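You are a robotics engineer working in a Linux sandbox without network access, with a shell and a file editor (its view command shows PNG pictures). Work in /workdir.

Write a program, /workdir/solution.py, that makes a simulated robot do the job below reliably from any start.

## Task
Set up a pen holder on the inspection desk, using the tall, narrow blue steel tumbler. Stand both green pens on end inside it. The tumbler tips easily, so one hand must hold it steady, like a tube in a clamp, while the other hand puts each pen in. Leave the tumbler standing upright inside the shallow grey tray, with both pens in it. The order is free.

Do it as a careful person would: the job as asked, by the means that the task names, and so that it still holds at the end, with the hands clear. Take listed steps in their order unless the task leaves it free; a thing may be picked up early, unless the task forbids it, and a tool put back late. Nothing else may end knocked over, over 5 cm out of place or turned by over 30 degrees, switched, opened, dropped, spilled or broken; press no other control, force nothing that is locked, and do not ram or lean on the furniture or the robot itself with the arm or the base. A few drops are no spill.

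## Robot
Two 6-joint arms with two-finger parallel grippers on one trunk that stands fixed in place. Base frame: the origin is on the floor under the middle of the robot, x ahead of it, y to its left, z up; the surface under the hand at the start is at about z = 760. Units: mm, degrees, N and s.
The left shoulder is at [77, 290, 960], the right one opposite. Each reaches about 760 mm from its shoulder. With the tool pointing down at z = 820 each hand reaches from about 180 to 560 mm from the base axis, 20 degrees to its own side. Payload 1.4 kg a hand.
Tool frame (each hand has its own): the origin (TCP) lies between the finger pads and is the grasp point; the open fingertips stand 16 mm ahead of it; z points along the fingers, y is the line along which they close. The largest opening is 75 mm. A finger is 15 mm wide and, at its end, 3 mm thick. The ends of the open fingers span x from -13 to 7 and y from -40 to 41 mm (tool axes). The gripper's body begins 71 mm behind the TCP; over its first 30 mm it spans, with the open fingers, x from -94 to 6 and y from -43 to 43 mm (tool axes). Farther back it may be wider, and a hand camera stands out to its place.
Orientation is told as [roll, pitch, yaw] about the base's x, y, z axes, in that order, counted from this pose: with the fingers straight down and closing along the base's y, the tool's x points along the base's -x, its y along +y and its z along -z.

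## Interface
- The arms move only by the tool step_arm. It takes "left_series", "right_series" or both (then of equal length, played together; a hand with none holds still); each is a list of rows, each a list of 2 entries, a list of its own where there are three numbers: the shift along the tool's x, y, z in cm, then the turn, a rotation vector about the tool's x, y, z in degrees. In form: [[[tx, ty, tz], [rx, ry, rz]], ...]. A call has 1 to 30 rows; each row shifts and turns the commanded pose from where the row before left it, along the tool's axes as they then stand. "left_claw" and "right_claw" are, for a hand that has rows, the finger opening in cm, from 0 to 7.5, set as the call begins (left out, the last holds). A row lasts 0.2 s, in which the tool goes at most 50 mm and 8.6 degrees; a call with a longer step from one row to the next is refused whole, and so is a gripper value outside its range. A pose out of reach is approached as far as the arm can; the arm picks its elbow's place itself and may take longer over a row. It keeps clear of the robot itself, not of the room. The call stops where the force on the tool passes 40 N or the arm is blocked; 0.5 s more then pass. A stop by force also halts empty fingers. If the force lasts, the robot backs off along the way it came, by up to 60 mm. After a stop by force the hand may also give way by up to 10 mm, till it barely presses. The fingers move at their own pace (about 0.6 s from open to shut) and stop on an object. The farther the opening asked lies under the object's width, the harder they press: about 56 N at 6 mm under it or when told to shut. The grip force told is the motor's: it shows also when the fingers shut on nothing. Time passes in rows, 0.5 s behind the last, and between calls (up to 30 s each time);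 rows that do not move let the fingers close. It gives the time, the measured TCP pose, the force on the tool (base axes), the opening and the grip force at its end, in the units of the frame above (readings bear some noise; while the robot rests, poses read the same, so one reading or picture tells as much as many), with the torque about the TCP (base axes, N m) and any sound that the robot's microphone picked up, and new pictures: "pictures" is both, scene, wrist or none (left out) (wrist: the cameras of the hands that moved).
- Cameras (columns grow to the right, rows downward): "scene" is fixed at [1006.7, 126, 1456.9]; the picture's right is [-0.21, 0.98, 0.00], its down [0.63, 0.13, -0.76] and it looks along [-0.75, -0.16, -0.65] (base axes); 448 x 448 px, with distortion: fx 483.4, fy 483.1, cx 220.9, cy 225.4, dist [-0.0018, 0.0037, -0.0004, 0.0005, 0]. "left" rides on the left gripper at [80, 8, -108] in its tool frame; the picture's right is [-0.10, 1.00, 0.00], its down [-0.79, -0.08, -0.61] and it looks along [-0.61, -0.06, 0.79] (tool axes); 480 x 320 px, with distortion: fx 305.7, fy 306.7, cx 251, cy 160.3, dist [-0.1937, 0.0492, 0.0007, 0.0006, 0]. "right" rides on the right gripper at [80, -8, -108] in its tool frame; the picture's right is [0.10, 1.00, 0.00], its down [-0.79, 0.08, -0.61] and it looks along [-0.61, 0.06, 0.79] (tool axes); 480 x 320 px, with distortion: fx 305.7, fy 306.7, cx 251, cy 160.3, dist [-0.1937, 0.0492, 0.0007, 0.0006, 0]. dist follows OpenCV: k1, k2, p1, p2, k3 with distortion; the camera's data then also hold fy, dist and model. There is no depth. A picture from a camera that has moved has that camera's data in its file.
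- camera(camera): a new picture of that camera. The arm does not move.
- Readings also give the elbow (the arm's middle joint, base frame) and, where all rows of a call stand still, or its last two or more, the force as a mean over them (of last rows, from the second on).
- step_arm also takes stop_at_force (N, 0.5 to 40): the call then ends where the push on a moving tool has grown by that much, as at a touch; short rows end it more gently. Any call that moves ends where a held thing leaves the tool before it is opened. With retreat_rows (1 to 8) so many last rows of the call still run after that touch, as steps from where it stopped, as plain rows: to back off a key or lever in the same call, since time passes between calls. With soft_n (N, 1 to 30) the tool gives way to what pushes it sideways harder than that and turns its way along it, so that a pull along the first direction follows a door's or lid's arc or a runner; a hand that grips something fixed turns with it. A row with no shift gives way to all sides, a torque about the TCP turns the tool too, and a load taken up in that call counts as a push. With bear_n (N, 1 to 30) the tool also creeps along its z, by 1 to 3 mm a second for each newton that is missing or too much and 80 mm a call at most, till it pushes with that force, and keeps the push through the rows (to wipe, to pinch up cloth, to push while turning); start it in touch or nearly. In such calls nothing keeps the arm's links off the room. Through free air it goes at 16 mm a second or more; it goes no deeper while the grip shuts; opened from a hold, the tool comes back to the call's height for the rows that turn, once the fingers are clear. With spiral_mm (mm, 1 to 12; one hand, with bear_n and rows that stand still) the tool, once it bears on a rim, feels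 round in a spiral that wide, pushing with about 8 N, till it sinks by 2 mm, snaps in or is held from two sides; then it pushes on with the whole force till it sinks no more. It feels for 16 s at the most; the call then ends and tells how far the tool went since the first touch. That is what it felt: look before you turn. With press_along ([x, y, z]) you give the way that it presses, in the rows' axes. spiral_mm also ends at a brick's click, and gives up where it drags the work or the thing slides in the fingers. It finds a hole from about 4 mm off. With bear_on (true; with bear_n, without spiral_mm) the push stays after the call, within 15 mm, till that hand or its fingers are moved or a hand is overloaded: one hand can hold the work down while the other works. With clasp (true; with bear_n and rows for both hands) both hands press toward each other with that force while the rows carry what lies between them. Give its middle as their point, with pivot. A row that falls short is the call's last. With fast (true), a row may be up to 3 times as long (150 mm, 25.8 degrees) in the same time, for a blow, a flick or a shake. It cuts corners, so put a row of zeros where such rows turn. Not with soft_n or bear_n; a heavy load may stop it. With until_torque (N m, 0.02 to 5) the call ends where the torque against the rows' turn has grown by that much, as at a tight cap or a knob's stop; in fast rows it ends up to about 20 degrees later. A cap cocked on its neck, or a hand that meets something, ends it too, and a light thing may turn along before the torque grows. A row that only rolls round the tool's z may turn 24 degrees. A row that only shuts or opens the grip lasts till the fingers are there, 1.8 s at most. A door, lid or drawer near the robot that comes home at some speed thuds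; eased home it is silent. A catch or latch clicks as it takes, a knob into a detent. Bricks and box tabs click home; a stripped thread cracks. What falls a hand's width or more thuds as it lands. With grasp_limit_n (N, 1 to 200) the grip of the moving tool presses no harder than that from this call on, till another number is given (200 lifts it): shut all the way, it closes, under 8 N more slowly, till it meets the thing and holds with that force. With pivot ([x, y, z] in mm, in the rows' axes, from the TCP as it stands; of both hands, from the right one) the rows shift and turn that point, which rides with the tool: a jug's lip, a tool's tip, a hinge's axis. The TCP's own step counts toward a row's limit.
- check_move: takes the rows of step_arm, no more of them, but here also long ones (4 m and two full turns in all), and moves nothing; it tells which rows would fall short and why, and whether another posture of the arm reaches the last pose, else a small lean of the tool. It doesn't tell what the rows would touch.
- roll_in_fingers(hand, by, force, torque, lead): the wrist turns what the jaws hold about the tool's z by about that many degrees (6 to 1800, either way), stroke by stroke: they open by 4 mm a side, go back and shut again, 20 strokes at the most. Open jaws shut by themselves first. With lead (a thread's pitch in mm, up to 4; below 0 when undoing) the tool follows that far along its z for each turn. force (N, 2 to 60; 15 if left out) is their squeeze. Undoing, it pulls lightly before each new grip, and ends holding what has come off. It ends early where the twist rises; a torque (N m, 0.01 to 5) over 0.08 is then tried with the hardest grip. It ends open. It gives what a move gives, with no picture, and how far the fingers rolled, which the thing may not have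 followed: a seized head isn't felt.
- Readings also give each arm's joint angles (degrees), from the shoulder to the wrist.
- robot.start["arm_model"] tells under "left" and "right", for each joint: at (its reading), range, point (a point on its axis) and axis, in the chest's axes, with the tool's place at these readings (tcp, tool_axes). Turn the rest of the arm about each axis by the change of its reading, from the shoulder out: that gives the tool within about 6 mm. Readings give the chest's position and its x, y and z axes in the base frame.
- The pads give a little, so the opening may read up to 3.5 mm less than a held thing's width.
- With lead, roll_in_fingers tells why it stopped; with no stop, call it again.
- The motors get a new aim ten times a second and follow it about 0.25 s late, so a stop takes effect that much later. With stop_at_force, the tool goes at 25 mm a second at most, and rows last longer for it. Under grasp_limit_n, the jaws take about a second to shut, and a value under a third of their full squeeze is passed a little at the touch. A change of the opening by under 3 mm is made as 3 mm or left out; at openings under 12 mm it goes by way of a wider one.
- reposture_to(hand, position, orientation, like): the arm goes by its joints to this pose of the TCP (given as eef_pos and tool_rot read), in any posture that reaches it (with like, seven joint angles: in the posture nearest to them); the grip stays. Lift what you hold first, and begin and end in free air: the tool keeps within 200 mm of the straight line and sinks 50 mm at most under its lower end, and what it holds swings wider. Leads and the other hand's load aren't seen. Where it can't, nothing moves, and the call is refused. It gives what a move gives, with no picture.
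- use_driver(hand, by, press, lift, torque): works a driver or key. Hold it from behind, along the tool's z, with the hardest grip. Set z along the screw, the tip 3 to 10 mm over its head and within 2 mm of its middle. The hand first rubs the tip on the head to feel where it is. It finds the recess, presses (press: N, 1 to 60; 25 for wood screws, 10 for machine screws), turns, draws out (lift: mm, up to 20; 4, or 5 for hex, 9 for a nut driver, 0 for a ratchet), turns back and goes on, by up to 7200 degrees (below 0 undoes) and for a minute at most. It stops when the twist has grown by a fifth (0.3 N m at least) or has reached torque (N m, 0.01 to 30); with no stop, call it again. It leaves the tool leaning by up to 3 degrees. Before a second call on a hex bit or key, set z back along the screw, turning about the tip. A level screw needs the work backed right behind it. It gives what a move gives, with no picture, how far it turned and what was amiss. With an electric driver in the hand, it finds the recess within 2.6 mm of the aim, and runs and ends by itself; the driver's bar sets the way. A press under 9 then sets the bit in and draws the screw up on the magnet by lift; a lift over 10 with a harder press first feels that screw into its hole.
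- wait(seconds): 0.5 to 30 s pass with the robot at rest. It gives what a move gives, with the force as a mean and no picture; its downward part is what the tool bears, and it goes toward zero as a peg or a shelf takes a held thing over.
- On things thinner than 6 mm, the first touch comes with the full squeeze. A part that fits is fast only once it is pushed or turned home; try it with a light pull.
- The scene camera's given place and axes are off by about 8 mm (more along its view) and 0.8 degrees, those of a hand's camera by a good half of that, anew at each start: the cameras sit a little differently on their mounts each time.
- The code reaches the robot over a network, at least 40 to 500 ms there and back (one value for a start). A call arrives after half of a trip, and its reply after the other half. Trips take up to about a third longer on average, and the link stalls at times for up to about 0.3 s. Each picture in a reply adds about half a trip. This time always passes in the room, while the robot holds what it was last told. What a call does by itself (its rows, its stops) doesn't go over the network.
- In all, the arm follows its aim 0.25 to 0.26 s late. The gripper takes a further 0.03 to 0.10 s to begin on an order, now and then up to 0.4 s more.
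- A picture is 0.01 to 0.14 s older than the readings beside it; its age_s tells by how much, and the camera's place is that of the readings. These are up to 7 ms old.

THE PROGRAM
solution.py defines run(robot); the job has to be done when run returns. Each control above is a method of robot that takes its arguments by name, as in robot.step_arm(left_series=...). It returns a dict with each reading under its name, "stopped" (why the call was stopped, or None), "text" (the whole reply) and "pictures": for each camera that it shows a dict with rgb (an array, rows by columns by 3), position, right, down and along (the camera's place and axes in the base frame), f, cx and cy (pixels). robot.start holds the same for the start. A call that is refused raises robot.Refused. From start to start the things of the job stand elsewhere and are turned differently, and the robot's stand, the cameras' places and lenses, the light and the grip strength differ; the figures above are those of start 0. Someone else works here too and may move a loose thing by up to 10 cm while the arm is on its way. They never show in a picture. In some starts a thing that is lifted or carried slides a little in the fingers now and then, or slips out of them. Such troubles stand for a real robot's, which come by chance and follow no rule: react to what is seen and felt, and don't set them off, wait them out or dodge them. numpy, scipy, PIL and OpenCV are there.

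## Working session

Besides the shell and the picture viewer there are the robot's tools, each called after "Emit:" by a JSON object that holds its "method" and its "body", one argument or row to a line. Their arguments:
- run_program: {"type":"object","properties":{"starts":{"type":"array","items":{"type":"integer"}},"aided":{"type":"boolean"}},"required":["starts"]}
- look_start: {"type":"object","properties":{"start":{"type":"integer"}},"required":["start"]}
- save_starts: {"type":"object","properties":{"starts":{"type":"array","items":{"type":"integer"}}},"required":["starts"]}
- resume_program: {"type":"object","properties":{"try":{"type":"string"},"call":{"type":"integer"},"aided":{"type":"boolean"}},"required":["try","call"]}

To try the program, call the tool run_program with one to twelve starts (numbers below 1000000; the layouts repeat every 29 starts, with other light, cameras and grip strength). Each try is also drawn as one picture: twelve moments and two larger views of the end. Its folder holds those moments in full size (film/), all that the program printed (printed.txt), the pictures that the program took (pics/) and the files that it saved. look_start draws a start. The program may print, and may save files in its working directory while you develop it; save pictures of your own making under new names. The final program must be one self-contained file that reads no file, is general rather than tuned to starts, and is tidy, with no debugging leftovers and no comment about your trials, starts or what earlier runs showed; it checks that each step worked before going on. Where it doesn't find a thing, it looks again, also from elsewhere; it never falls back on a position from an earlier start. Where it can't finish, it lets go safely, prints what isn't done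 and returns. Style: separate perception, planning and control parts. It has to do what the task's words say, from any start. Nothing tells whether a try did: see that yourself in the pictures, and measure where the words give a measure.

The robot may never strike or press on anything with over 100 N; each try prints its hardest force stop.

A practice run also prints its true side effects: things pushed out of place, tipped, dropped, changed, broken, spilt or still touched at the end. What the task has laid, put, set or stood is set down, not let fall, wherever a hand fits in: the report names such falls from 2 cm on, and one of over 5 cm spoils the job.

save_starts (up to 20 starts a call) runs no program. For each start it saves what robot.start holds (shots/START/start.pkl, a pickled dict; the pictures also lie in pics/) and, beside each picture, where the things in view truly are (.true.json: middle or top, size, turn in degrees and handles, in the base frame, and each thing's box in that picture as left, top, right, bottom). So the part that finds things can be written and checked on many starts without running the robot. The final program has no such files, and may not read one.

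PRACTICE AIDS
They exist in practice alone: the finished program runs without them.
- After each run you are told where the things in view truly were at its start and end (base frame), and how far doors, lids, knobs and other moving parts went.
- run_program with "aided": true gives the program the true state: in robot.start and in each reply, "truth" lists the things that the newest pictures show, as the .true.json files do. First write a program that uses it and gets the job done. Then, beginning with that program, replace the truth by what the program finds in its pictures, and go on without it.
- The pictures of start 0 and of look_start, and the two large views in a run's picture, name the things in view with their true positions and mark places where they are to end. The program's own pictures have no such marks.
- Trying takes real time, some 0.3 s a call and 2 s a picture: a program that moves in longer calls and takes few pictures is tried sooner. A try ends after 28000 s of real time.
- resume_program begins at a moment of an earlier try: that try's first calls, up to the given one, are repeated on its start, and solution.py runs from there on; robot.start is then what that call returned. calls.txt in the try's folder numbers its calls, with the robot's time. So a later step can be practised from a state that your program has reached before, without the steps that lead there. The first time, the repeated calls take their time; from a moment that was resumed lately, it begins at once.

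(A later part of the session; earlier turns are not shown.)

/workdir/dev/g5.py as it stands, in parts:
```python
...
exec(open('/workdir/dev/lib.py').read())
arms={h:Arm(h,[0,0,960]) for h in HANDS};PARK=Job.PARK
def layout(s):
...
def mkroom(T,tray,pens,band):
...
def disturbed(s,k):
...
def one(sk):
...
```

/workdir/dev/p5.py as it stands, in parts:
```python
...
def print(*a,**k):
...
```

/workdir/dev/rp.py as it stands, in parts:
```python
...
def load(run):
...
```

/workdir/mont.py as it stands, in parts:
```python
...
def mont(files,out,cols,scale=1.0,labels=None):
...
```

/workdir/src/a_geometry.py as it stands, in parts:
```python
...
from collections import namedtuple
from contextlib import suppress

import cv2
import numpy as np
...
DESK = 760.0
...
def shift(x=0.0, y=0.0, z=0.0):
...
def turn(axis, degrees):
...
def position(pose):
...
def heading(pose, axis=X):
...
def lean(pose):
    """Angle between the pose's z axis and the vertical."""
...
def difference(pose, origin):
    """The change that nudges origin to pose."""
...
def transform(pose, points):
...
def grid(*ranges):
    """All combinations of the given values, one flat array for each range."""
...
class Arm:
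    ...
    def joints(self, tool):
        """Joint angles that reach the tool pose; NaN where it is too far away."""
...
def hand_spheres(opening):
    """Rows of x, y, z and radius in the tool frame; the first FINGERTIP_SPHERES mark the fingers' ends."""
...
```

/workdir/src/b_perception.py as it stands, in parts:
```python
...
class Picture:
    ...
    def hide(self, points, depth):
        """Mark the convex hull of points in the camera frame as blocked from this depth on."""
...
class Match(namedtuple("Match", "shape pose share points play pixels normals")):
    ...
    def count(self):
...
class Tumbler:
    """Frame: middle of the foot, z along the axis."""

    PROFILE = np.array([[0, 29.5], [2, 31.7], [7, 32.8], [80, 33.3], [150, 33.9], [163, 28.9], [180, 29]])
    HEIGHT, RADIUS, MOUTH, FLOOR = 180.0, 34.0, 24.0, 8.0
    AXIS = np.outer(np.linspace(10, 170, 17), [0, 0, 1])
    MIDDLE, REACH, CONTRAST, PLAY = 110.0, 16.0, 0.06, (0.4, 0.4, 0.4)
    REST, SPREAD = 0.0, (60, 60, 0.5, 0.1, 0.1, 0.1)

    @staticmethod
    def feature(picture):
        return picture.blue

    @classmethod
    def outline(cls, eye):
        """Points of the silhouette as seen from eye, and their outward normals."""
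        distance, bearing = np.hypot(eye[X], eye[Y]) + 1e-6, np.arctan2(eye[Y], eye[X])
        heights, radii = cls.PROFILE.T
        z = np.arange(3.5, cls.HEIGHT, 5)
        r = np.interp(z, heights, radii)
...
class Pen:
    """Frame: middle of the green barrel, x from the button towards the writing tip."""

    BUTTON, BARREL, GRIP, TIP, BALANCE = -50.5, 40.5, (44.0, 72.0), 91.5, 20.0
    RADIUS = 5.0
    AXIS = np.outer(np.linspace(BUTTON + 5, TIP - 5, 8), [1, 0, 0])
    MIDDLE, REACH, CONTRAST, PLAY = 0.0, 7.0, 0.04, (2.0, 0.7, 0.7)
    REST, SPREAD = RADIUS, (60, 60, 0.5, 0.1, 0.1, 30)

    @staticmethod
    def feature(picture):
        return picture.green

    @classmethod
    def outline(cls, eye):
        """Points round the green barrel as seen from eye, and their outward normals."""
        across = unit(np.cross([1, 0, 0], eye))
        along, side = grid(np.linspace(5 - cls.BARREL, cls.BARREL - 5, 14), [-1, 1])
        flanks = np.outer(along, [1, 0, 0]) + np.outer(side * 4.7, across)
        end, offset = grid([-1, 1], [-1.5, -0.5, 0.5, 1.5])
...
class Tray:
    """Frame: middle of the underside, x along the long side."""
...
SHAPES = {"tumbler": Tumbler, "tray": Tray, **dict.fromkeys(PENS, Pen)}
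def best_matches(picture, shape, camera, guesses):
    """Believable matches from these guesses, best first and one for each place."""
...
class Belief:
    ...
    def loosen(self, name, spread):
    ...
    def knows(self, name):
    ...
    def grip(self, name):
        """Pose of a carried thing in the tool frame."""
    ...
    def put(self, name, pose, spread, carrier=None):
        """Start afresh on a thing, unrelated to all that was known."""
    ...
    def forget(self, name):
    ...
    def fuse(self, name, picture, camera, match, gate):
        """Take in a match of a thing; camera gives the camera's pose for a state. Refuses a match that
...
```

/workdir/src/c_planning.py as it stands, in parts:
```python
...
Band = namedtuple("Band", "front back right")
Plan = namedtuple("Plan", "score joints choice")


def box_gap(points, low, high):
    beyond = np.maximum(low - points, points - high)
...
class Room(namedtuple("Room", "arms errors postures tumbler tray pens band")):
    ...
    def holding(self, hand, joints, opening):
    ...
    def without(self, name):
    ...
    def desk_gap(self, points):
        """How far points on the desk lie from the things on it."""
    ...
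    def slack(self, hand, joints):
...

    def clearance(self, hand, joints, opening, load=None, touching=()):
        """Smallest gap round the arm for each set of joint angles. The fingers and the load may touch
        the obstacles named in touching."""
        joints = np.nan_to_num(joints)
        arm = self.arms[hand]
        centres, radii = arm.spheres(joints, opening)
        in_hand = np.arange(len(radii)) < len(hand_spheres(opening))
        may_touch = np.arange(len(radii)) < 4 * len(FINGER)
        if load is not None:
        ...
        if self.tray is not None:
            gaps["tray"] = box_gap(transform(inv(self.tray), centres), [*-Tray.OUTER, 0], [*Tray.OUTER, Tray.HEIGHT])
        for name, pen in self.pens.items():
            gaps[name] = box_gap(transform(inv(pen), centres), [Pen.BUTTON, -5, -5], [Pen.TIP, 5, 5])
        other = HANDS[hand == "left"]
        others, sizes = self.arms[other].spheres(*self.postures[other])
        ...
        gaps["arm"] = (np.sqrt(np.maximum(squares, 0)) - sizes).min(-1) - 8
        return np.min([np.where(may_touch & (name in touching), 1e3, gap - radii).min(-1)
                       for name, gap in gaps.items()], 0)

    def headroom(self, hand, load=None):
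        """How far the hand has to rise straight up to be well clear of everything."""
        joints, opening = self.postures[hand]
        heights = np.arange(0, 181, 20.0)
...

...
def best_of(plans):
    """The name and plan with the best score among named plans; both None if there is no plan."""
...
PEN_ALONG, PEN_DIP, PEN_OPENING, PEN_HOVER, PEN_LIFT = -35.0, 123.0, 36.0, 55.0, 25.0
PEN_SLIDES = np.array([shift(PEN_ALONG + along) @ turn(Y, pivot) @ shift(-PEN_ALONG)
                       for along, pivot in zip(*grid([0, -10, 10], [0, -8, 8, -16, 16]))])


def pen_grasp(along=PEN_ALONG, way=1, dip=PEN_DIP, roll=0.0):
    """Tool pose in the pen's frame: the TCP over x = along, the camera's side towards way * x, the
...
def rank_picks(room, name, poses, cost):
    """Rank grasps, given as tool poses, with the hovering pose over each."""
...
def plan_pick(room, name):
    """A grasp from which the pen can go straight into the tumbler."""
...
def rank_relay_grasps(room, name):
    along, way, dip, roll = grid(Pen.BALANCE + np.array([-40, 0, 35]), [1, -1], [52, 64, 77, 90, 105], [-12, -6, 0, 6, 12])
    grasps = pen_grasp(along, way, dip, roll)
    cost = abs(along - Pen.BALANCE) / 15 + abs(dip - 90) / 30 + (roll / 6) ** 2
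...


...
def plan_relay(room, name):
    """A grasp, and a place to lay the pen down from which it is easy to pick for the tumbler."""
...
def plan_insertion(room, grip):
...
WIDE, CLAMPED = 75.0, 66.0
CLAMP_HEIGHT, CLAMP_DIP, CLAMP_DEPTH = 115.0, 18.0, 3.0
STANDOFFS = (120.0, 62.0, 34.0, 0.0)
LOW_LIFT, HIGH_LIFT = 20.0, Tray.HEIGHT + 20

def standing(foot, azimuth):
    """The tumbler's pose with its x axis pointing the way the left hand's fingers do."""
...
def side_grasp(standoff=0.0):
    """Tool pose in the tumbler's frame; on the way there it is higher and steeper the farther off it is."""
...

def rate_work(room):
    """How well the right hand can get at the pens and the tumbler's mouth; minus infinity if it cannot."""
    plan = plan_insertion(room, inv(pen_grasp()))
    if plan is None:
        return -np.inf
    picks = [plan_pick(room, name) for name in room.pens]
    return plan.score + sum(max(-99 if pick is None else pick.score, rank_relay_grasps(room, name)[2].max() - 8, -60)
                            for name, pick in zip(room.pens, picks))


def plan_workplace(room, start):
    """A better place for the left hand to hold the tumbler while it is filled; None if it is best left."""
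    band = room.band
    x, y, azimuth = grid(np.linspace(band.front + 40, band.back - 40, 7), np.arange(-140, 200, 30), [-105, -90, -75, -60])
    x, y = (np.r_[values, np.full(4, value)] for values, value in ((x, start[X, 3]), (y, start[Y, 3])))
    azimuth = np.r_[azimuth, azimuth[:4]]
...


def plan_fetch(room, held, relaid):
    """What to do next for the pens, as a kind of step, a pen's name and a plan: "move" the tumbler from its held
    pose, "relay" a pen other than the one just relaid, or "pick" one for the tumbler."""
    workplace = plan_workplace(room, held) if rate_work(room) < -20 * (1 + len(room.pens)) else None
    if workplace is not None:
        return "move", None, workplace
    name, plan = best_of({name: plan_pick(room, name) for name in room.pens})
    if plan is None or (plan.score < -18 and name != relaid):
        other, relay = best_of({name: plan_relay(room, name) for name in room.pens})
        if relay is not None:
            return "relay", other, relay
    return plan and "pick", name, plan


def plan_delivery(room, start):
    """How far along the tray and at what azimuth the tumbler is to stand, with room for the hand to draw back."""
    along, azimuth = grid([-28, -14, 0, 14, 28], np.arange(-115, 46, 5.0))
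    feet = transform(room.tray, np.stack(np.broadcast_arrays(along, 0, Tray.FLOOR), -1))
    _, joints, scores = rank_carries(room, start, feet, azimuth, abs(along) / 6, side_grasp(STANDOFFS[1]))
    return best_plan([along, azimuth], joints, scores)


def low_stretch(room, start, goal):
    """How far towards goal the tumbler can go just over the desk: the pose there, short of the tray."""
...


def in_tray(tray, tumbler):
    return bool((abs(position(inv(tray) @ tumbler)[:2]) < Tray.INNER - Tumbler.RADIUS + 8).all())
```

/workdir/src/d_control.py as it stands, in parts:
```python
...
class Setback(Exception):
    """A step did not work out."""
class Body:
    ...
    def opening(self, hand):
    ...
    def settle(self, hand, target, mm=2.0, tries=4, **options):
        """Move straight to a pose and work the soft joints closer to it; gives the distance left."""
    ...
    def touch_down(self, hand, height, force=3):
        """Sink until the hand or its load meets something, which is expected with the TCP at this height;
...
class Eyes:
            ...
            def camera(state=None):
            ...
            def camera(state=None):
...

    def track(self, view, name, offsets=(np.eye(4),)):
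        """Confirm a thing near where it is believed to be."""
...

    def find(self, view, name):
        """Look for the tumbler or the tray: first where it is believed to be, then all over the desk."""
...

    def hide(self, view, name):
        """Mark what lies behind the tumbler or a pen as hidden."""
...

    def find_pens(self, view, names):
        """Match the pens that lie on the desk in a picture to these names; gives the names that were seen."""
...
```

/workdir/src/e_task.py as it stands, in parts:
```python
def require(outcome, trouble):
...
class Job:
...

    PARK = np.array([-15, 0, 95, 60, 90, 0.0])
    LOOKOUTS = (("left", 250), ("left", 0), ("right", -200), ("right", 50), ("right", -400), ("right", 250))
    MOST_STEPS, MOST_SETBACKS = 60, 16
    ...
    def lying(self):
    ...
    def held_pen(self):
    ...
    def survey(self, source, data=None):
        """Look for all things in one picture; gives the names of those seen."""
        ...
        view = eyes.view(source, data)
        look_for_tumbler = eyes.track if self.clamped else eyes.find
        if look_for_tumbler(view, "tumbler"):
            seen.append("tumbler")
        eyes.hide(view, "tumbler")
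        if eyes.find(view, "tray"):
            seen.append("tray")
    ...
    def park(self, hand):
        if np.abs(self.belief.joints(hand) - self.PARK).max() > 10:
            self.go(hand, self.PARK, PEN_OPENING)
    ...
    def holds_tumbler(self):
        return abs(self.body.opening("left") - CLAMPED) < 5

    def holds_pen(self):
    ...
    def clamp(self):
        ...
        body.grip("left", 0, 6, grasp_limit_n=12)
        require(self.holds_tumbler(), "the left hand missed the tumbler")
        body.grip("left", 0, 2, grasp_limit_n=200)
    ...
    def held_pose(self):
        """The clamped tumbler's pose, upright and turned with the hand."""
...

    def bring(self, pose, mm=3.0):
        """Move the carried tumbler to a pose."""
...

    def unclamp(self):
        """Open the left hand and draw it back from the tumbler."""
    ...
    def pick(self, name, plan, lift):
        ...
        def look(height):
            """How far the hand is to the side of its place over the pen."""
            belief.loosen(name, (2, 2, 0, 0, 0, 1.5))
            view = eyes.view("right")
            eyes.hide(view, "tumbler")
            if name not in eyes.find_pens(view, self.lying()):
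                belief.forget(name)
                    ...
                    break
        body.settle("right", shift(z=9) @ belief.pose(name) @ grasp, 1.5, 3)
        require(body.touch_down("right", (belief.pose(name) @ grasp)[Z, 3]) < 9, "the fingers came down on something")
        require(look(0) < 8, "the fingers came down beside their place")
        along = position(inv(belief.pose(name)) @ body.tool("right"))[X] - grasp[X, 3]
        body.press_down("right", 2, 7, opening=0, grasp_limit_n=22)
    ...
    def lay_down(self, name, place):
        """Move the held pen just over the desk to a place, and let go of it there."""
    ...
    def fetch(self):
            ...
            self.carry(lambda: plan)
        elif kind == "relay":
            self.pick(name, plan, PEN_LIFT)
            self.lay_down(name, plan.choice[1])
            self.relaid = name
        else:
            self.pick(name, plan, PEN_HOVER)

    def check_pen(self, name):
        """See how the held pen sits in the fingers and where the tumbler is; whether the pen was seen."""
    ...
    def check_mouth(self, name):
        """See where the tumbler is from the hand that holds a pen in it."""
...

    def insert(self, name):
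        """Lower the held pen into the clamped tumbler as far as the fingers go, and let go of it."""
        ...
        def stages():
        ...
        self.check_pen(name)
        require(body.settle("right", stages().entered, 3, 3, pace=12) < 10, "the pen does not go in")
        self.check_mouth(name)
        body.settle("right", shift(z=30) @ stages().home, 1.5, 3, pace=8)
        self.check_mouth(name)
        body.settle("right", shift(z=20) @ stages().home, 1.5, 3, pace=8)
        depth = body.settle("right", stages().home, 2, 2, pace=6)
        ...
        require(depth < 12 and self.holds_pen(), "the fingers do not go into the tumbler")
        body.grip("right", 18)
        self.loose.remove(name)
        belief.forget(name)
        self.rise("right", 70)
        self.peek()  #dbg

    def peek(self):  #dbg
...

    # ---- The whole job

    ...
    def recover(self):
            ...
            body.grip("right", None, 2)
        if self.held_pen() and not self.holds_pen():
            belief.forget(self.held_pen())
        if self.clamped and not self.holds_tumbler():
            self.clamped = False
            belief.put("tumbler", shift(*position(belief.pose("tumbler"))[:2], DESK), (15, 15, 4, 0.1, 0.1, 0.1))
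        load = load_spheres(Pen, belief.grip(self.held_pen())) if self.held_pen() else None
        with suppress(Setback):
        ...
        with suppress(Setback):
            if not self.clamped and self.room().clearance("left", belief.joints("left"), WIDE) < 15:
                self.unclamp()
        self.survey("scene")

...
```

```bash
cd /workdir && cat > /tmp/t.py <<'EOF'
exec(open('/workdir/dev/g5.py').read().split("if __name__")[0])
for s,k in ((2,3),(2,11),(15,1),(15,6),(15,7),(18,7),(18,9),(21,5)):
    T,tray,pens,band,tag=disturbed(s,k);R=mkroom(T,tray,pens,band).holding('left',PARK,36)
    p0=layout(s)[2];n=[n for n in pens if norm(pens[n]-p0[n])>1][0]
    print(s,k,tag,'T',position(T),R.band,'relay(left parked)',(lambda p:p and round(p.score))(plan_relay(R,n)))
    for rmax in (12,18,24,30):
        along,way,dip,roll=grid(20+np.array([-55,-40,0,35]),[1,-1],[40,52,64,77,90,105],np.arange(-rmax,rmax+1,6))
        g=pen_grasp(along,way,dip,roll);j,sc=rank_picks(R,n,R.pens[n]@g,0*along)
        sl=R.slack('right',j).min(-1);b=np.argmax(sc)
        print('    ',rmax,'max slack %.0f'%sl.max(),'feasible',np.isfinite(sc).sum(),'best %.0f'%sc[b],along[b],way[b],dip[b],roll[b])
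for s,k in ((13,9),(13,11)):
    T,tray,pens,band,tag=disturbed(s,k);R=mkroom(T,tray,pens,band)
    az=np.arange(-115,31,5.);poses=standing(position(T),az)[:,None]@side_grasp(np.array(STANDOFFS));j=arms['left'].joints(poses);print(R.slack('left',j).min(-1))
EOF
python3 /tmp/t.py
```

```text
2 3 P[ 622.6 -110.8]-93 T [563.  13. 760.] Band(front=np.float64(418.742480962545), back=np.float64(625.9294359948647), right=np.float64(-248.50273905231586)) relay(left parked) None
     12 max slack 13 feasible 0 best -inf -35 1 40 -12
     18 max slack 20 feasible 0 best -inf -35 1 40 -18
     24 max slack 25 feasible 4 best -17 55 1 77 24
     30 max slack 29 feasible 14 best -13 55 1 77 30
2 11 P[621.9 -64.7]-111 T [563.  13. 760.] Band(front=np.float64(418.742480962545), back=np.float64(645.0814940553707), right=np.float64(-248.50273905231586)) relay(left parked) -53
     12 max slack 26 feasible 3 best -9 55 1 52 6
     18 max slack 29 feasible 4 best -9 55 1 52 6
     24 max slack 32 feasible 5 best -9 55 1 52 6
     30 max slack 35 feasible 6 best -8 55 1 52 30
15 1 P[518.   44.3]-58 T [425.   3. 760.] Band(front=np.float64(395.0), back=np.float64(606.607451168458), right=np.float64(-430.08682408883345)) relay(left parked) None
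     12 max slack 4 feasible 0 best -inf -35 1 40 -12
     18 max slack 14 feasible 1 best -13 55 -1 90 18
     24 max slack 22 feasible 1 best -13 55 -1 90 18
     30 max slack 27 feasible 1 best -13 55 -1 90 18
15 6 P[568.7  36.3]-71 T [425.   3. 760.] Band(front=np.float64(395.0), back=np.float64(606.607451168458), right=np.float64(-430.08682408883345)) relay(left parked) None
     12 max slack -99 feasible 0 best -inf -35 1 40 -12
     18 max slack 7 feasible 8 best -13 55 1 52 18
     24 max slack 16 feasible 17 best -7 55 -1 90 24
     30 max slack 22 feasible 21 best -7 55 -1 90 30
15 7 P[473.2  31. ]-65 T [425.   3. 760.] Band(front=np.float64(395.0), back=np.float64(606.607451168458), right=np.float64(-430.08682408883345)) relay(left parked) None
     12 max slack 23 feasible 0 best -inf -35 1 40 -12
     18 max slack 28 feasible 0 best -inf -35 1 40 -18
     24 max slack 33 feasible 0 best -inf -35 1 40 -24
     30 max slack 36 feasible 0 best -inf -35 1 40 -30
18 7 P[ 603.3 -169.6]-89 T [496. -28. 760.] Band(front=np.float64(424.0), back=np.float64(604.8166647471785), right=np.float64(-335.9477357683662)) relay(left parked) None
     12 max slack 15 feasible 0 best -inf -35 1 40 -12
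     18 max slack 21 feasible 0 best -inf -35 1 40 -18
     24 max slack 27 feasible 0 best -inf -35 1 40 -24
     30 max slack 32 feasible 7 best -16 -20 -1 105 30
18 9 P[601.4 -40.7]-81 T [496. -28. 760.] Band(front=np.float64(424.0), back=np.float64(611.5423617266986), right=np.float64(-335.9477357683662)) relay(left parked) None
     12 max slack 3 feasible 0 best -inf -35 1 40 -12
     18 max slack 13 feasible 0 best -inf -35 1 40 -18
     24 max slack 20 feasible 0 best -inf -35 1 40 -24
     30 max slack 25 feasible 0 best -inf -35 1 40 -30
21 5 P[ 638.2 -161.7]109 T [ 498. -100.  760.] Band(front=np.float64(464.0), back=np.float64(659.4783782880813), right=np.float64(-475.49726094768414)) relay(left parked) None
     12 max slack -99 feasible 0 best -inf -35 1 40 -12
     18 max slack 6 feasible 8 best -13 -20 1 64 -18
     24 max slack 16 feasible 22 best -8 -20 1 64 -24
     30 max slack 23 feasible 42 best -6 -20 -1 77 -30
[-99. -99. -99. -99. -99. -99. -99. -99. -99. -99. -99. -99. -99. -99. -99. -99. -99. -99. -99. -99. -99. -99. -99. -99. -99. -99. -99. -99. -99. -99.]
[-99.  -99.  -99.  -99.  -99.  -99.  -99.  -99.  -99.  -99.  -99.  -99.  -99.   -2.1   0.7   1.5   1.1  -0.8 -99.  -99.  -99.  -99.  -99.  -99.  -99.  -99.  -99.  -99.  -99.  -99. ]
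```

```bash
cd /workdir && ls runs/011_start1/pics | head -30; python3 - <<'EOF'
import sys,glob,cv2;sys.path.append('/workdir');from mont import mont
f=sorted(glob.glob('/workdir/runs/011_start1/pics/*left.png'))
import pickle,numpy as np
L=pickle.load(open('/workdir/runs/009_start1/log.pkl','rb'))
ims=[np.ascontiguousarray(L[158][2]['pictures']['left']['rgb'][...,::-1])]+[cv2.imread(x) for x in (f[0],f[4],f[-1])]
g=sorted(glob.glob('/workdir/runs/011_start1/pics/*scene.png'))
ims+=[cv2.imread(x) for x in (g[0],g[-1])]
L=pickle.load(open('/workdir/runs/009_start21/log.pkl','rb'))
mont([(255*(i/255.)**0.7).astype(np.uint8) for i in ims],'/workdir/pics/m1.png',3,1.0,['open','slid','loose','neck','slid','neck'])
EOF
```

```text
165_scene.json
165_scene.png
166_left.json
166_left.png
167_left.json
167_left.png
167_scene.json
167_scene.png
168_left.json
168_left.png
168_scene.json
168_scene.png
169_left.json
169_left.png
169_scene.json
169_scene.png
170_left.json
170_left.png
170_scene.json
170_scene.png
171_left.json
171_left.png
171_scene.json
171_scene.png
172_left.json
172_left.png
172_scene.json
172_scene.png
173_left.json
173_left.png
```

View /workdir/pics/m1.png

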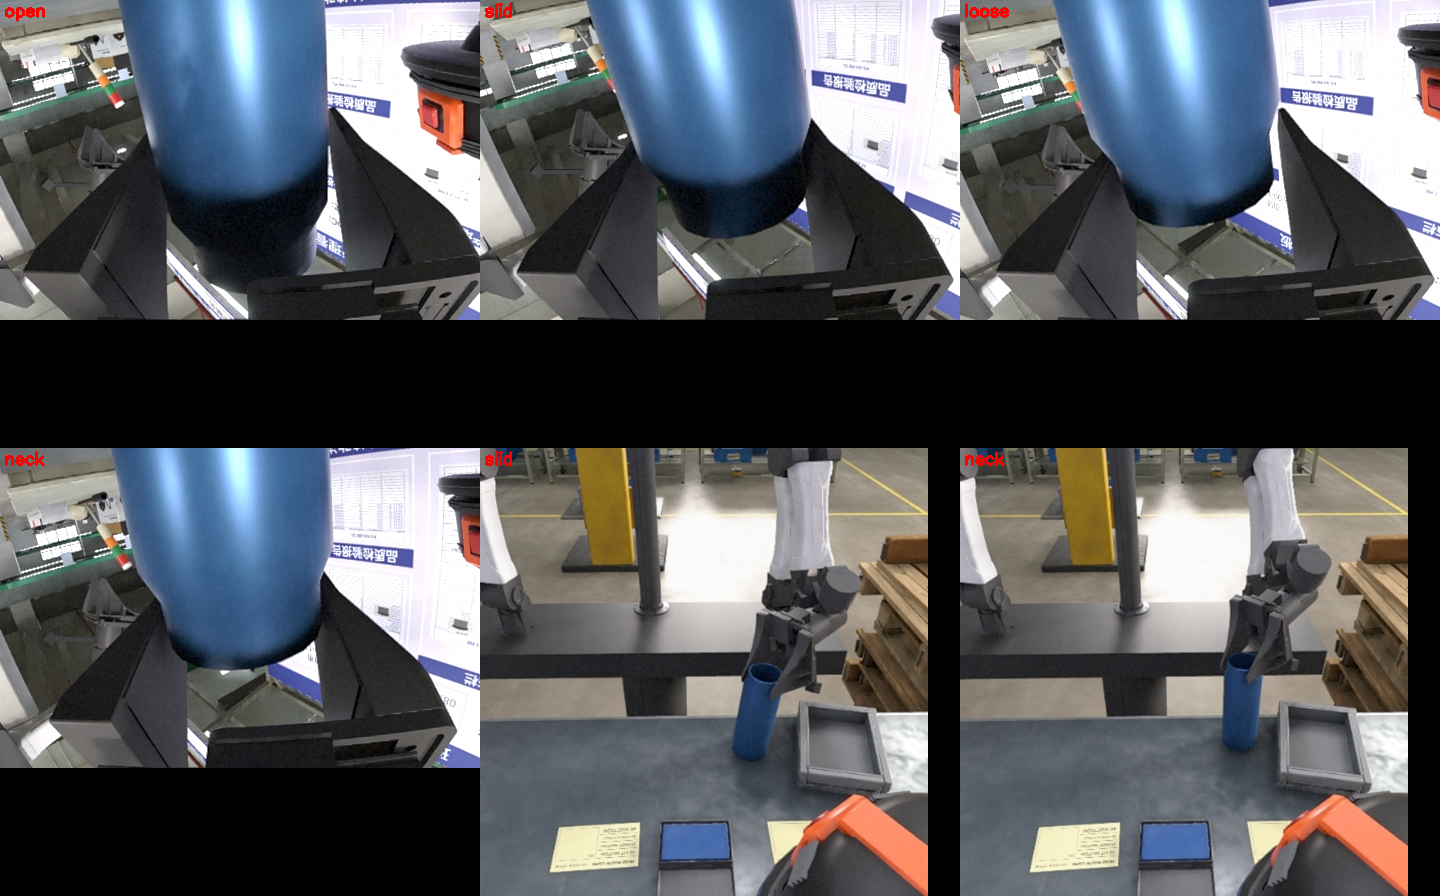

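```bash
cd /workdir && python3 - <<'EOF'
def rep(a,b,n=1):
    global s
    assert s.count(a)>=1,a
    if n==1: assert s.count(a)==1,a
    s=s.replace(a,b)
def between(a,b,new):
    global s
    i=s.index(a);j=s.index(b,i);s=s[:i]+new+s[j:]
p='src/a_geometry.py';s=open(p).read()
rep("from contextlib import suppress\n","from contextlib import suppress\nfrom copy import copy\n")
open(p,'w').write(s)

p='src/c_planning.py';s=open(p).read()
rep('''PEN_SLIDES = np.array([shift(PEN_ALONG + along) @ turn(Y, pivot) @ shift(-PEN_ALONG)
                       for along, pivot in zip(*grid([0, -10, 10], [0, -8, 8, -16, 16]))])
''','')
rep('''Plan = namedtuple("Plan", "score joints choice")
''','''Plan = namedtuple("Plan", "score joints choice")

PARKED = np.array([-15, 0, 95, 60, 90, 0.0])
''')
rep("[52, 64, 77, 90, 105], [-12, -6, 0, 6, 12])","[52, 64, 77, 90, 105],\n                                 np.arange(-24, 25, 6))")
between('def rate_work(','def plan_workplace(','''def rate_work(room):
    """How well the right hand can get at the pens and the tumbler's mouth; minus infinity if it cannot."""
    plan = plan_insertion(room, inv(pen_grasp()))
    return -np.inf if plan is None else plan.score + sum(rate_pen(room, name) for name in room.pens)


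def rate_pen(room, name):
    pick = plan_pick(room, name)
    rating = max(-np.inf if pick is None else pick.score, rank_relay_grasps(room, name)[2].max() - 8)
    if rating < -35:
        rating = max(rating, rank_relay_grasps(room.holding("left", PARKED, PEN_OPENING), name)[2].max() - 25)
    return max(rating, -90)


''')
between('def plan_fetch(','def plan_delivery(','''def plan_fetch(room, held, relaid):
    """What to do next about the pens, as a kind of step, a pen's name and a plan: "move" the tumbler from its held
    pose, "pick" a pen for it, "relay" one, or "make way" with the left hand for a relay. The kind is None if
    nothing helps."""
    workplace = plan_workplace(room, held) if rate_work(room) < -20 * (1 + len(room.pens)) else None
    if workplace is not None:
        return "move", None, workplace
    name, pick = best_of({name: plan_pick(room, name) for name in room.pens})
    if pick is not None and (pick.score > -18 or name == relaid):
        return "pick", name, pick
    other, relay = best_of({name: plan_relay(room, name) for name in room.pens})
    if relay is not None:
        return "relay", other, relay
    if pick is not None:
        return "pick", name, pick
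    name, relay = best_of({name: plan_relay(room.holding("left", PARKED, PEN_OPENING), name) for name in room.pens})
    return relay and "make way", name, relay


''')
between('def low_stretch(','def in_tray(','''def next_leg(room, pose, goal):
    """The next way point for the carried tumbler: low over the desk, higher near the tray, and straight up
    where it hangs too low. None once it hangs upright over its goal."""
    way = (position(goal) - position(pose)) * [1, 1, 0]
    shares = np.linspace(0, LEG / max(norm(way), LEG), 13)
    gaps = room._replace(pens={}).desk_gap(position(pose) + np.outer(shares, way)) - Tumbler.RADIUS
    near = gaps < np.clip(gaps[0] - 1, 0, 25)
    high = near[:13 if pose[Z, 3] > DESK + Tray.HEIGHT else 4].any()
    share = shares[-1 if high or not near.any() else np.argmax(near) - 1]
    rise = DESK + (HIGH_LIFT if high else LOW_LIFT) - pose[Z, 3]
    if rise > 7:
        return shift(z=rise) @ pose
    if norm(way) < 6 and lean(pose) < 3 and abs(heading(goal) - heading(pose)) < 5:
        return None
    return standing(position(pose) + share * way + [0, 0, rise], heading(pose) + share * (heading(goal) - heading(pose)))


''')
rep("LOW_LIFT, HIGH_LIFT = 20.0, Tray.HEIGHT + 20","LOW_LIFT, HIGH_LIFT, LEG = 18.0, Tray.HEIGHT + 18, 65.0")
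open(p,'w').write(s)

p='src/b_perception.py';s=open(p).read()
rep('''    REST, SPREAD = 0.0, (60, 60, 0.5, 0.1, 0.1, 0.1)
''','''    REST, SPREAD = 0.0, (60, 60, 0.5, 0.1, 0.1, 0.1)
    CREEP, SLIP = (1.5, 1, 1.5, 0.7, 0.7, 0.7), (25, 10, 25, 4, 10, 5)
    SLIDES = np.array([shift(z=120 - drop) @ turn(Y, pivot) @ shift(z=-120)
                       for drop, pivot in zip(*grid([0, 20, 40, 55], [0, -10, 10]))])
''')
rep('''    REST, SPREAD = RADIUS, (60, 60, 0.5, 0.1, 0.1, 30)
''','''    REST, SPREAD = RADIUS, (60, 60, 0.5, 0.1, 0.1, 30)
    CREEP, SLIP = (3, 0.3, 3, 0.5, 4, 0.5), (12, 1, 12, 1, 14, 1)
    SLIDES = np.array([shift(along - 35) @ turn(Y, pivot) @ shift(35)
                       for along, pivot in zip(*grid([0, -10, 10], [0, -9, 9, -18, 18, -27, 27]))])
''')
open(p,'w').write(s)

p='src/d_control.py';s=open(p).read()
between('    def track(self, view, name','    def find(self','''    def track(self, view, name):
        """Confirm a thing near where it is believed to be."""
        matches = best_matches(view.picture, SHAPES[name], view.camera(), [self.belief.pose(name)])
        return bool(matches) and self.fuse(view, name, matches[0])

    def track_held(self, view, name):
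        """Confirm a carried thing, which may have crept or slipped in the fingers."""
        shape = SHAPES[name]
        for match in best_matches(view.picture, shape, view.camera(), self.belief.pose(name) @ shape.SLIDES)[:1]:
            for spread in (shape.CREEP, shape.SLIP):
                self.belief.loosen(name, spread)
                if self.fuse(view, name, match):
                    return True
        return False

''')
between('    def hide(self, view, name):','    def find_pens(','''    def past(self, view, name):
        """The view without what lies behind the tumbler or a pen."""
        picture = copy(view.picture)
        picture.free_depth = picture.free_depth.copy()
        if self.belief.knows(name):
            pose = inv(view.camera()) @ self.belief.pose(name)
            points = transform(pose, SHAPES[name].outline(position(inv(pose)))[0])
            if len(points) and points[:, Z].min() > 20:
                picture.hide(points, points[:, Z].mean())
        return view._replace(picture=picture)

''')
open(p,'w').write(s)

p='src/e_task.py';s=open(p).read()
rep("    PARK = np.array([-15, 0, 95, 60, 90, 0.0])\n","")
s=s.replace("self.PARK","PARKED")
rep('''        look_for_tumbler = eyes.track if self.clamped else eyes.find
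        if look_for_tumbler(view, "tumbler"):
            seen.append("tumbler")
        eyes.hide(view, "tumbler")
''','''        look = eyes.track_held if "tumbler" in self.belief.carriers else eyes.track if self.clamped else eyes.find
        if look(view, "tumbler"):
            seen.append("tumbler")
        view = eyes.past(view, "tumbler")
''')
rep('''        return abs(self.body.opening("left") - CLAMPED) < 5
''','''        return 2 * Tumbler.MOUTH < self.body.opening("left") < WIDE - 4
''')
rep('''        require(self.holds_tumbler(), "the left hand missed the tumbler")''','''        require(abs(body.opening("left") - CLAMPED) < 4, "the left hand missed the tumbler")''')
between('    def bring(self','    def unclamp(self','''    def bring(self, pose):
        """Move the carried tumbler slowly to a pose."""
        self.body.settle("left", pose @ inv(self.belief.grip("tumbler")), 4, 3, pace=5)
        require(self.holds_tumbler(), "the tumbler has slipped from the fingers")

    def has_slid(self):
        grasp = inv(self.belief.grip("tumbler"))
        return grasp[Z, 3] > CLAMP_HEIGHT + 12 or self.body.opening("left") < CLAMPED - 4

    def carry(self, goal):
        """Carry the tumbler leg by leg, watching how it sits in the fingers, and stand it at goal()."""
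        belief, planned = self.belief, goal()
        if "tumbler" not in belief.carriers:
            belief.put("tumbler", self.held_pose(), (2, 2, 2, 1, 1, 1), "left")
        for _ in range(30):
            require(norm(position(goal()) - position(planned)) < 30, "the tray has been moved")
            room, pose = self.room(), belief.pose("tumbler")
            print("      carried", position(pose), round(lean(pose), 1), "grasp", position(inv(belief.grip("tumbler"))))  #dbg
            leg = next_leg(room, pose, goal())
            if leg is None:
                self.stand(goal())
                return
            if self.has_slid() and room.desk_gap(position(pose)[None])[0] > Tumbler.RADIUS + 8:
                self.stand(standing([*position(pose)[:2], DESK], heading(pose)))
                self.unclamp()
                raise Setback("the tumbler slid in the fingers and was set down")
            self.bring(leg)
            self.survey("scene")
        raise Setback("the tumbler does not get to its place")

    def stand(self, pose):
        """Lower the carried tumbler until it stands."""
        body, belief = self.body, self.belief
        self.bring(shift(z=10) @ pose)
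        self.survey("scene")
        if lean(belief.pose("tumbler")) > 3:
            self.bring(shift(z=10) @ pose)
        height = body.touch_down("left", (pose @ inv(belief.grip("tumbler")))[Z, 3])
        require(height < 18, "the tumbler came down on something")
        x, y, _ = position(belief.pose("tumbler"))
        belief.put("tumbler", shift(x, y, pose[Z, 3]), (5, 5, 0.5, 1, 1, 0.1))
        self.footing = self.held_pose()

''')
rep('''            view = eyes.view("right")
            eyes.hide(view, "tumbler")
            if name not in eyes.find_pens(view, self.lying()):''','''            if name not in eyes.find_pens(eyes.past(eyes.view("right"), "tumbler"), self.lying()):''')
rep('''        body.settle("right", shift(z=9) @ belief.pose(name) @ grasp, 1.5, 3)
        require(body.touch_down("right", (belief.pose(name) @ grasp)[Z, 3]) < 9, "the fingers came down on something")
        require(look(0) < 8, "the fingers came down beside their place")
''','''        propped = abs(grasp[Z, Y]) * (PEN_OPENING / 2 - Pen.RADIUS)
        down = shift(z=propped) @ belief.pose(name) @ grasp
        body.settle("right", shift(z=9) @ down, 1.5, 3)
        require(body.touch_down("right", down[Z, 3]) < 9, "the fingers came down on something")
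        require(look(0) < 8, "the fingers came down beside their place")
        if propped > 2:
            body.grip("right", 2 * Pen.RADIUS + 5)
            body.touch_down("right", down[Z, 3] - propped)
''')
rep('''        elif kind == "relay":
            self.pick(name, plan, PEN_LIFT)
            self.lay_down(name, plan.choice[1])
            self.relaid = name
        else:
            self.pick(name, plan, PEN_HOVER)
''','''        elif kind == "pick":
            self.pick(name, plan, PEN_HOVER)
        else:
            if kind == "make way":
                self.unclamp()
                self.park("left")
            self.pick(name, plan, PEN_LIFT)
            self.lay_down(name, plan.choice[1])
            self.relaid = name
''')
between('    def check_pen(self','    def insert(self','''    def check_pen(self, name, sources=("right", "scene"), inside=False):
        """See where the tumbler is and, until it is inside, how the held pen sits in the fingers."""
        require(self.holds_pen(), "the pen has slipped from the fingers")
        for source in sources:
            view = self.eyes.view(source)
            self.eyes.track(self.eyes.past(view, name), "tumbler")
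            if not inside:
                ok = self.eyes.track_held(self.eyes.past(view, "tumbler"), name)
                P = self.belief.pose(name)  #dbg
                print("      in hand", source, ok, difference(self.belief.grip(name), inv(pen_grasp())), position(P @ shift(20.5)), P[:3, 0] * 100)  #dbg

''')
rep('''        require(body.settle("right", stages().entered, 3, 3, pace=12) < 10, "the pen does not go in")
        self.check_mouth(name)
        body.settle("right", shift(z=30) @ stages().home, 1.5, 3, pace=8)
        self.check_mouth(name)
''','''        require(in_mouth(belief.pose("tumbler"), belief.pose(name)), "the pen has missed the mouth")
        require(body.settle("right", stages().entered, 3, 3, pace=12) < 10, "the pen does not go in")
        self.check_pen(name, ["right"], inside=True)
        body.settle("right", shift(z=30) @ stages().home, 1.5, 3, pace=8)
        self.check_pen(name, ["right"], inside=True)
''')
between('        body.grip("right", 18)\n        self.loose.remove(name)','    # ---- The whole job','''        body.grip("right", 18)
        self.loose.remove(name)
        belief.forget(name)
        self.rise("right", 70)

''')
rep('''        if self.held_pen() and not self.holds_pen():
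            belief.forget(self.held_pen())
        if self.clamped and not self.holds_tumbler():
            self.clamped = False
            belief.put("tumbler", shift(*position(belief.pose("tumbler"))[:2], DESK), (15, 15, 4, 0.1, 0.1, 0.1))
''','''        name = self.held_pen()
        if name and not self.holds_pen():
            if self.clamped and in_mouth(belief.pose("tumbler"), belief.pose(name)):
                self.loose.remove(name)
            belief.forget(name)
        if self.clamped and not self.holds_tumbler():
            self.clamped = False
            belief.put("tumbler", shift(*position(belief.pose("tumbler"))[:2], DESK), (15, 15, 4, 0.1, 0.1, 0.1))
''')
rep('''            if not self.clamped and self.room().clearance("left", belief.joints("left"), WIDE) < 15:
                self.unclamp()
''','''            if body.opening("left") < 2 * Tumbler.MOUTH - 20:
                body.grip("left", 2 * Tumbler.MOUTH - 18)
                self.rise("left", 50)
            elif not self.clamped and self.room().clearance("left", belief.joints("left"), WIDE) < 15:
                self.unclamp()
''')
open(p,'w').write(s)
p='src/c_planning.py';s=open(p).read()
rep('''def in_tray(''','''def in_mouth(tumbler, pen):
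    """Whether a pen's tip is inside the tumbler."""
    tip = position(inv(tumbler) @ pen @ shift(Pen.TIP))
    return tip[Z] < Tumbler.HEIGHT and norm(tip[:2]) < Tumbler.MOUTH


def in_tray(''')
open(p,'w').write(s)
EOF
sed -i 's/PARK=Job.PARK/PARK=PARKED/; s/elif kind==.relay.:/elif kind!="pick":/; s/o.append(f.relay {p.score:.0f}.)/o.append(("way " if kind!="relay" else "")+f"relay {p.score:.0f}")/' dev/g5.py
export OMP_NUM_THREADS=1 OPENBLAS_NUM_THREADS=1; cat > /tmp/t.py <<'EOF'
exec(open('/workdir/dev/g5.py').read().split("if __name__")[0])
for sk in ((2,3),(2,11),(15,1),(15,6),(15,7),(18,7),(18,9),(21,5)): print(' | '.join(one(sk)))
EOF
python3 /tmp/t.py; python3 build.py dev
```

```text
2.3 P[ 622.6 -110.8]-93 | clamp -75 -15 | relay -28 | pick -6 ins 55 -20 | move [458.7 -80. ] -105 | NO PEN
2.11 P[621.9 -64.7]-111 | clamp -75 -15 | relay -28 | pick -6 ins 55 -20 | move [458.7 -80. ] -90 | NO PEN
15.1 P[518.   44.3]-58 | clamp -85 -10 | move [ 435. -110.] -105 | relay -22 | pick -6 ins 65 -9 | way relay -55 | move [435. 100.] -75 | relay -33 | pick -7 ins 80 -13 | deliver 0 -20 -7 | 8s
15.6 P[568.7  36.3]-71 | clamp -85 -10 | relay -21 | pick -6 ins 85 -10 | relay -67 | pick -7 ins 85 -10 | deliver 0 -20 -7 | 2s
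15.7 P[473.2  31. ]-65 | clamp -85 -10 | move [ 435. -110.] -105 | relay -22 | pick -6 ins 65 -9 | NO PEN
18.7 P[ 603.3 -169.6]-89 | clamp -85 -10 | relay -28 | pick -7 ins 75 -12 | NO PEN
18.9 P[601.4 -40.7]-81 | clamp -85 -10 | move [464.  10.] -75 | relay -26 | pick -7 ins 80 -12 | relay -54 | pick -7 ins 80 -12 | deliver 0 -40 -8 | 3s
21.5 P[ 638.2 -161.7]109 | clamp -85 -10 | move [504. -20.] -90 | relay -32 | pick -7 ins 70 -11 | relay -47 | pick -7 ins 70 -11 | deliver 0 15 -8 | 3s
1875 lines
```

```bash
cd /workdir && export OMP_NUM_THREADS=1 OPENBLAS_NUM_THREADS=1; cat > /tmp/t.py <<'EOF'
exec(open('/workdir/dev/g5.py').read().split("if __name__")[0])
src=open('/workdir/src/c_planning.py').read()
a=src.index('    def clearance(');b=src.index('    def headroom')
import textwrap
exec(textwrap.dedent(src[a:b]).replace('def clearance','def parts').replace('''    return np.min([np.where(may_touch & (name in touching), 1e3, gap - radii).min(-1)
                   for name, gap in gaps.items()], 0)''','''    return {name:(round(np.where(may_touch & (name in touching), 1e3, gap - radii).min()),np.where(may_touch & (name in touching), 1e3, gap - radii).min(0).argmin()) for name, gap in gaps.items()}'''))
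for s,k,Tp in ((2,3,(458,-80)),(2,11,(458,-80)),(15,7,(435,-110)),(18,7,None)):
    T,tray,pens,band,tag=disturbed(s,k)
    if Tp: T=shift(*Tp,760)
    p0=layout(s)[2];n=[n for n in pens if norm(pens[n]-p0[n])>1][0]
    R=mkroom(T,tray,{n:pens[n]},band).holding('left',PARK,36);print(s,k,tag,position(T),R.band)
    g,j,sc=rank_relay_grasps(R,n);sl=R.slack('right',j).min(-1);print('  feasible',np.isfinite(sc).sum(),sc.max())
    ok=np.flatnonzero(sl>3);gap=R.without(n).clearance('right',j[ok],36,None,('desk',)).min(-1)
    for i in ok[np.argsort(-gap)[:3]]: print('  ',position(g[i]),round(sl[i]),{k:v for k,v in parts(R.without(n),'right',j[i],36,None,('desk',)).items() if v[0]<25})
print(len(hand_spheres(3)))
EOF
python3 /tmp/t.py
```

```text
2 3 P[ 622.6 -110.8]-93 [458. -80. 760.] Band(front=np.float64(418.742480962545), back=np.float64(625.9294359948647), right=np.float64(-248.50273905231586))
  feasible 5 -36.02706909771604
   [55.  -4.5 12.8] 11 {'back': (9, np.int64(2)), 'tumbler': (18, np.int64(50))}
   [55.  -4.5 12.8] 13 {'back': (9, np.int64(1))}
   [55.  -4.3 13. ] 18 {'back': (9, np.int64(3))}
2 11 P[621.9 -64.7]-111 [458. -80. 760.] Band(front=np.float64(418.742480962545), back=np.float64(645.0814940553707), right=np.float64(-248.50273905231586))
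  feasible 11 -12.59912418971674
   [55.  -2.  13.5] 11 {}
   [20.  -0.8 12.3] 7 {}
   [55.  -0.8 12.3] 15 {}
15 7 P[473.2  31. ]-65 [ 435. -110.  760.] Band(front=np.float64(395.0), back=np.float64(606.607451168458), right=np.float64(-430.08682408883345))
  feasible 58 -9.887888793742226
   [-20.   -2.2  13.3] 9 {}
   [-20.   -3.3  13.6] 9 {}
   [-20.   -2.3  12.3] 9 {}
18 7 P[ 603.3 -169.6]-89 [496. -28. 760.] Band(front=np.float64(424.0), back=np.float64(604.8166647471785), right=np.float64(-335.9477357683662))
  feasible 0 -inf
   [-20.   -4.3  13. ] 20 {'back': (6, np.int64(3)), 'tumbler': (17, np.int64(44))}
   [-20.   -4.3  13.8] 11 {'back': (6, np.int64(1)), 'tumbler': (8, np.int64(44))}
   [20.  -4.5 12.8] 20 {'back': (6, np.int64(3))}
48
```

```bash
cd /workdir; ls; wc -l src/*.py; cat build.py
```

```text
build.py
dev
mont.py
pics
runs
shots
solution.py
src
start0
summ.py
summ2.py
  172 src/a_geometry.py
  594 src/b_perception.py
  394 src/c_planning.py
  251 src/d_control.py
  429 src/e_task.py
 1840 total
import sys,glob
mode=sys.argv[1]
parts=sorted(glob.glob('/workdir/src/[a-e]_*.py'))
s=''.join(open(f).read() for f in parts)
if mode=='final':
    s=''.join(l for l in s.splitlines(True) if not l.rstrip().endswith('#dbg')).rstrip()+'\n'
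else:
    for f in sys.argv[2:]: s+=open('/workdir/dev/'+f).read()
    s+=open('/workdir/dev/harness.py').read()
compile(s,'solution.py','exec');open('/workdir/solution.py','w').write(s);print(len(s.splitlines()),'lines')
```

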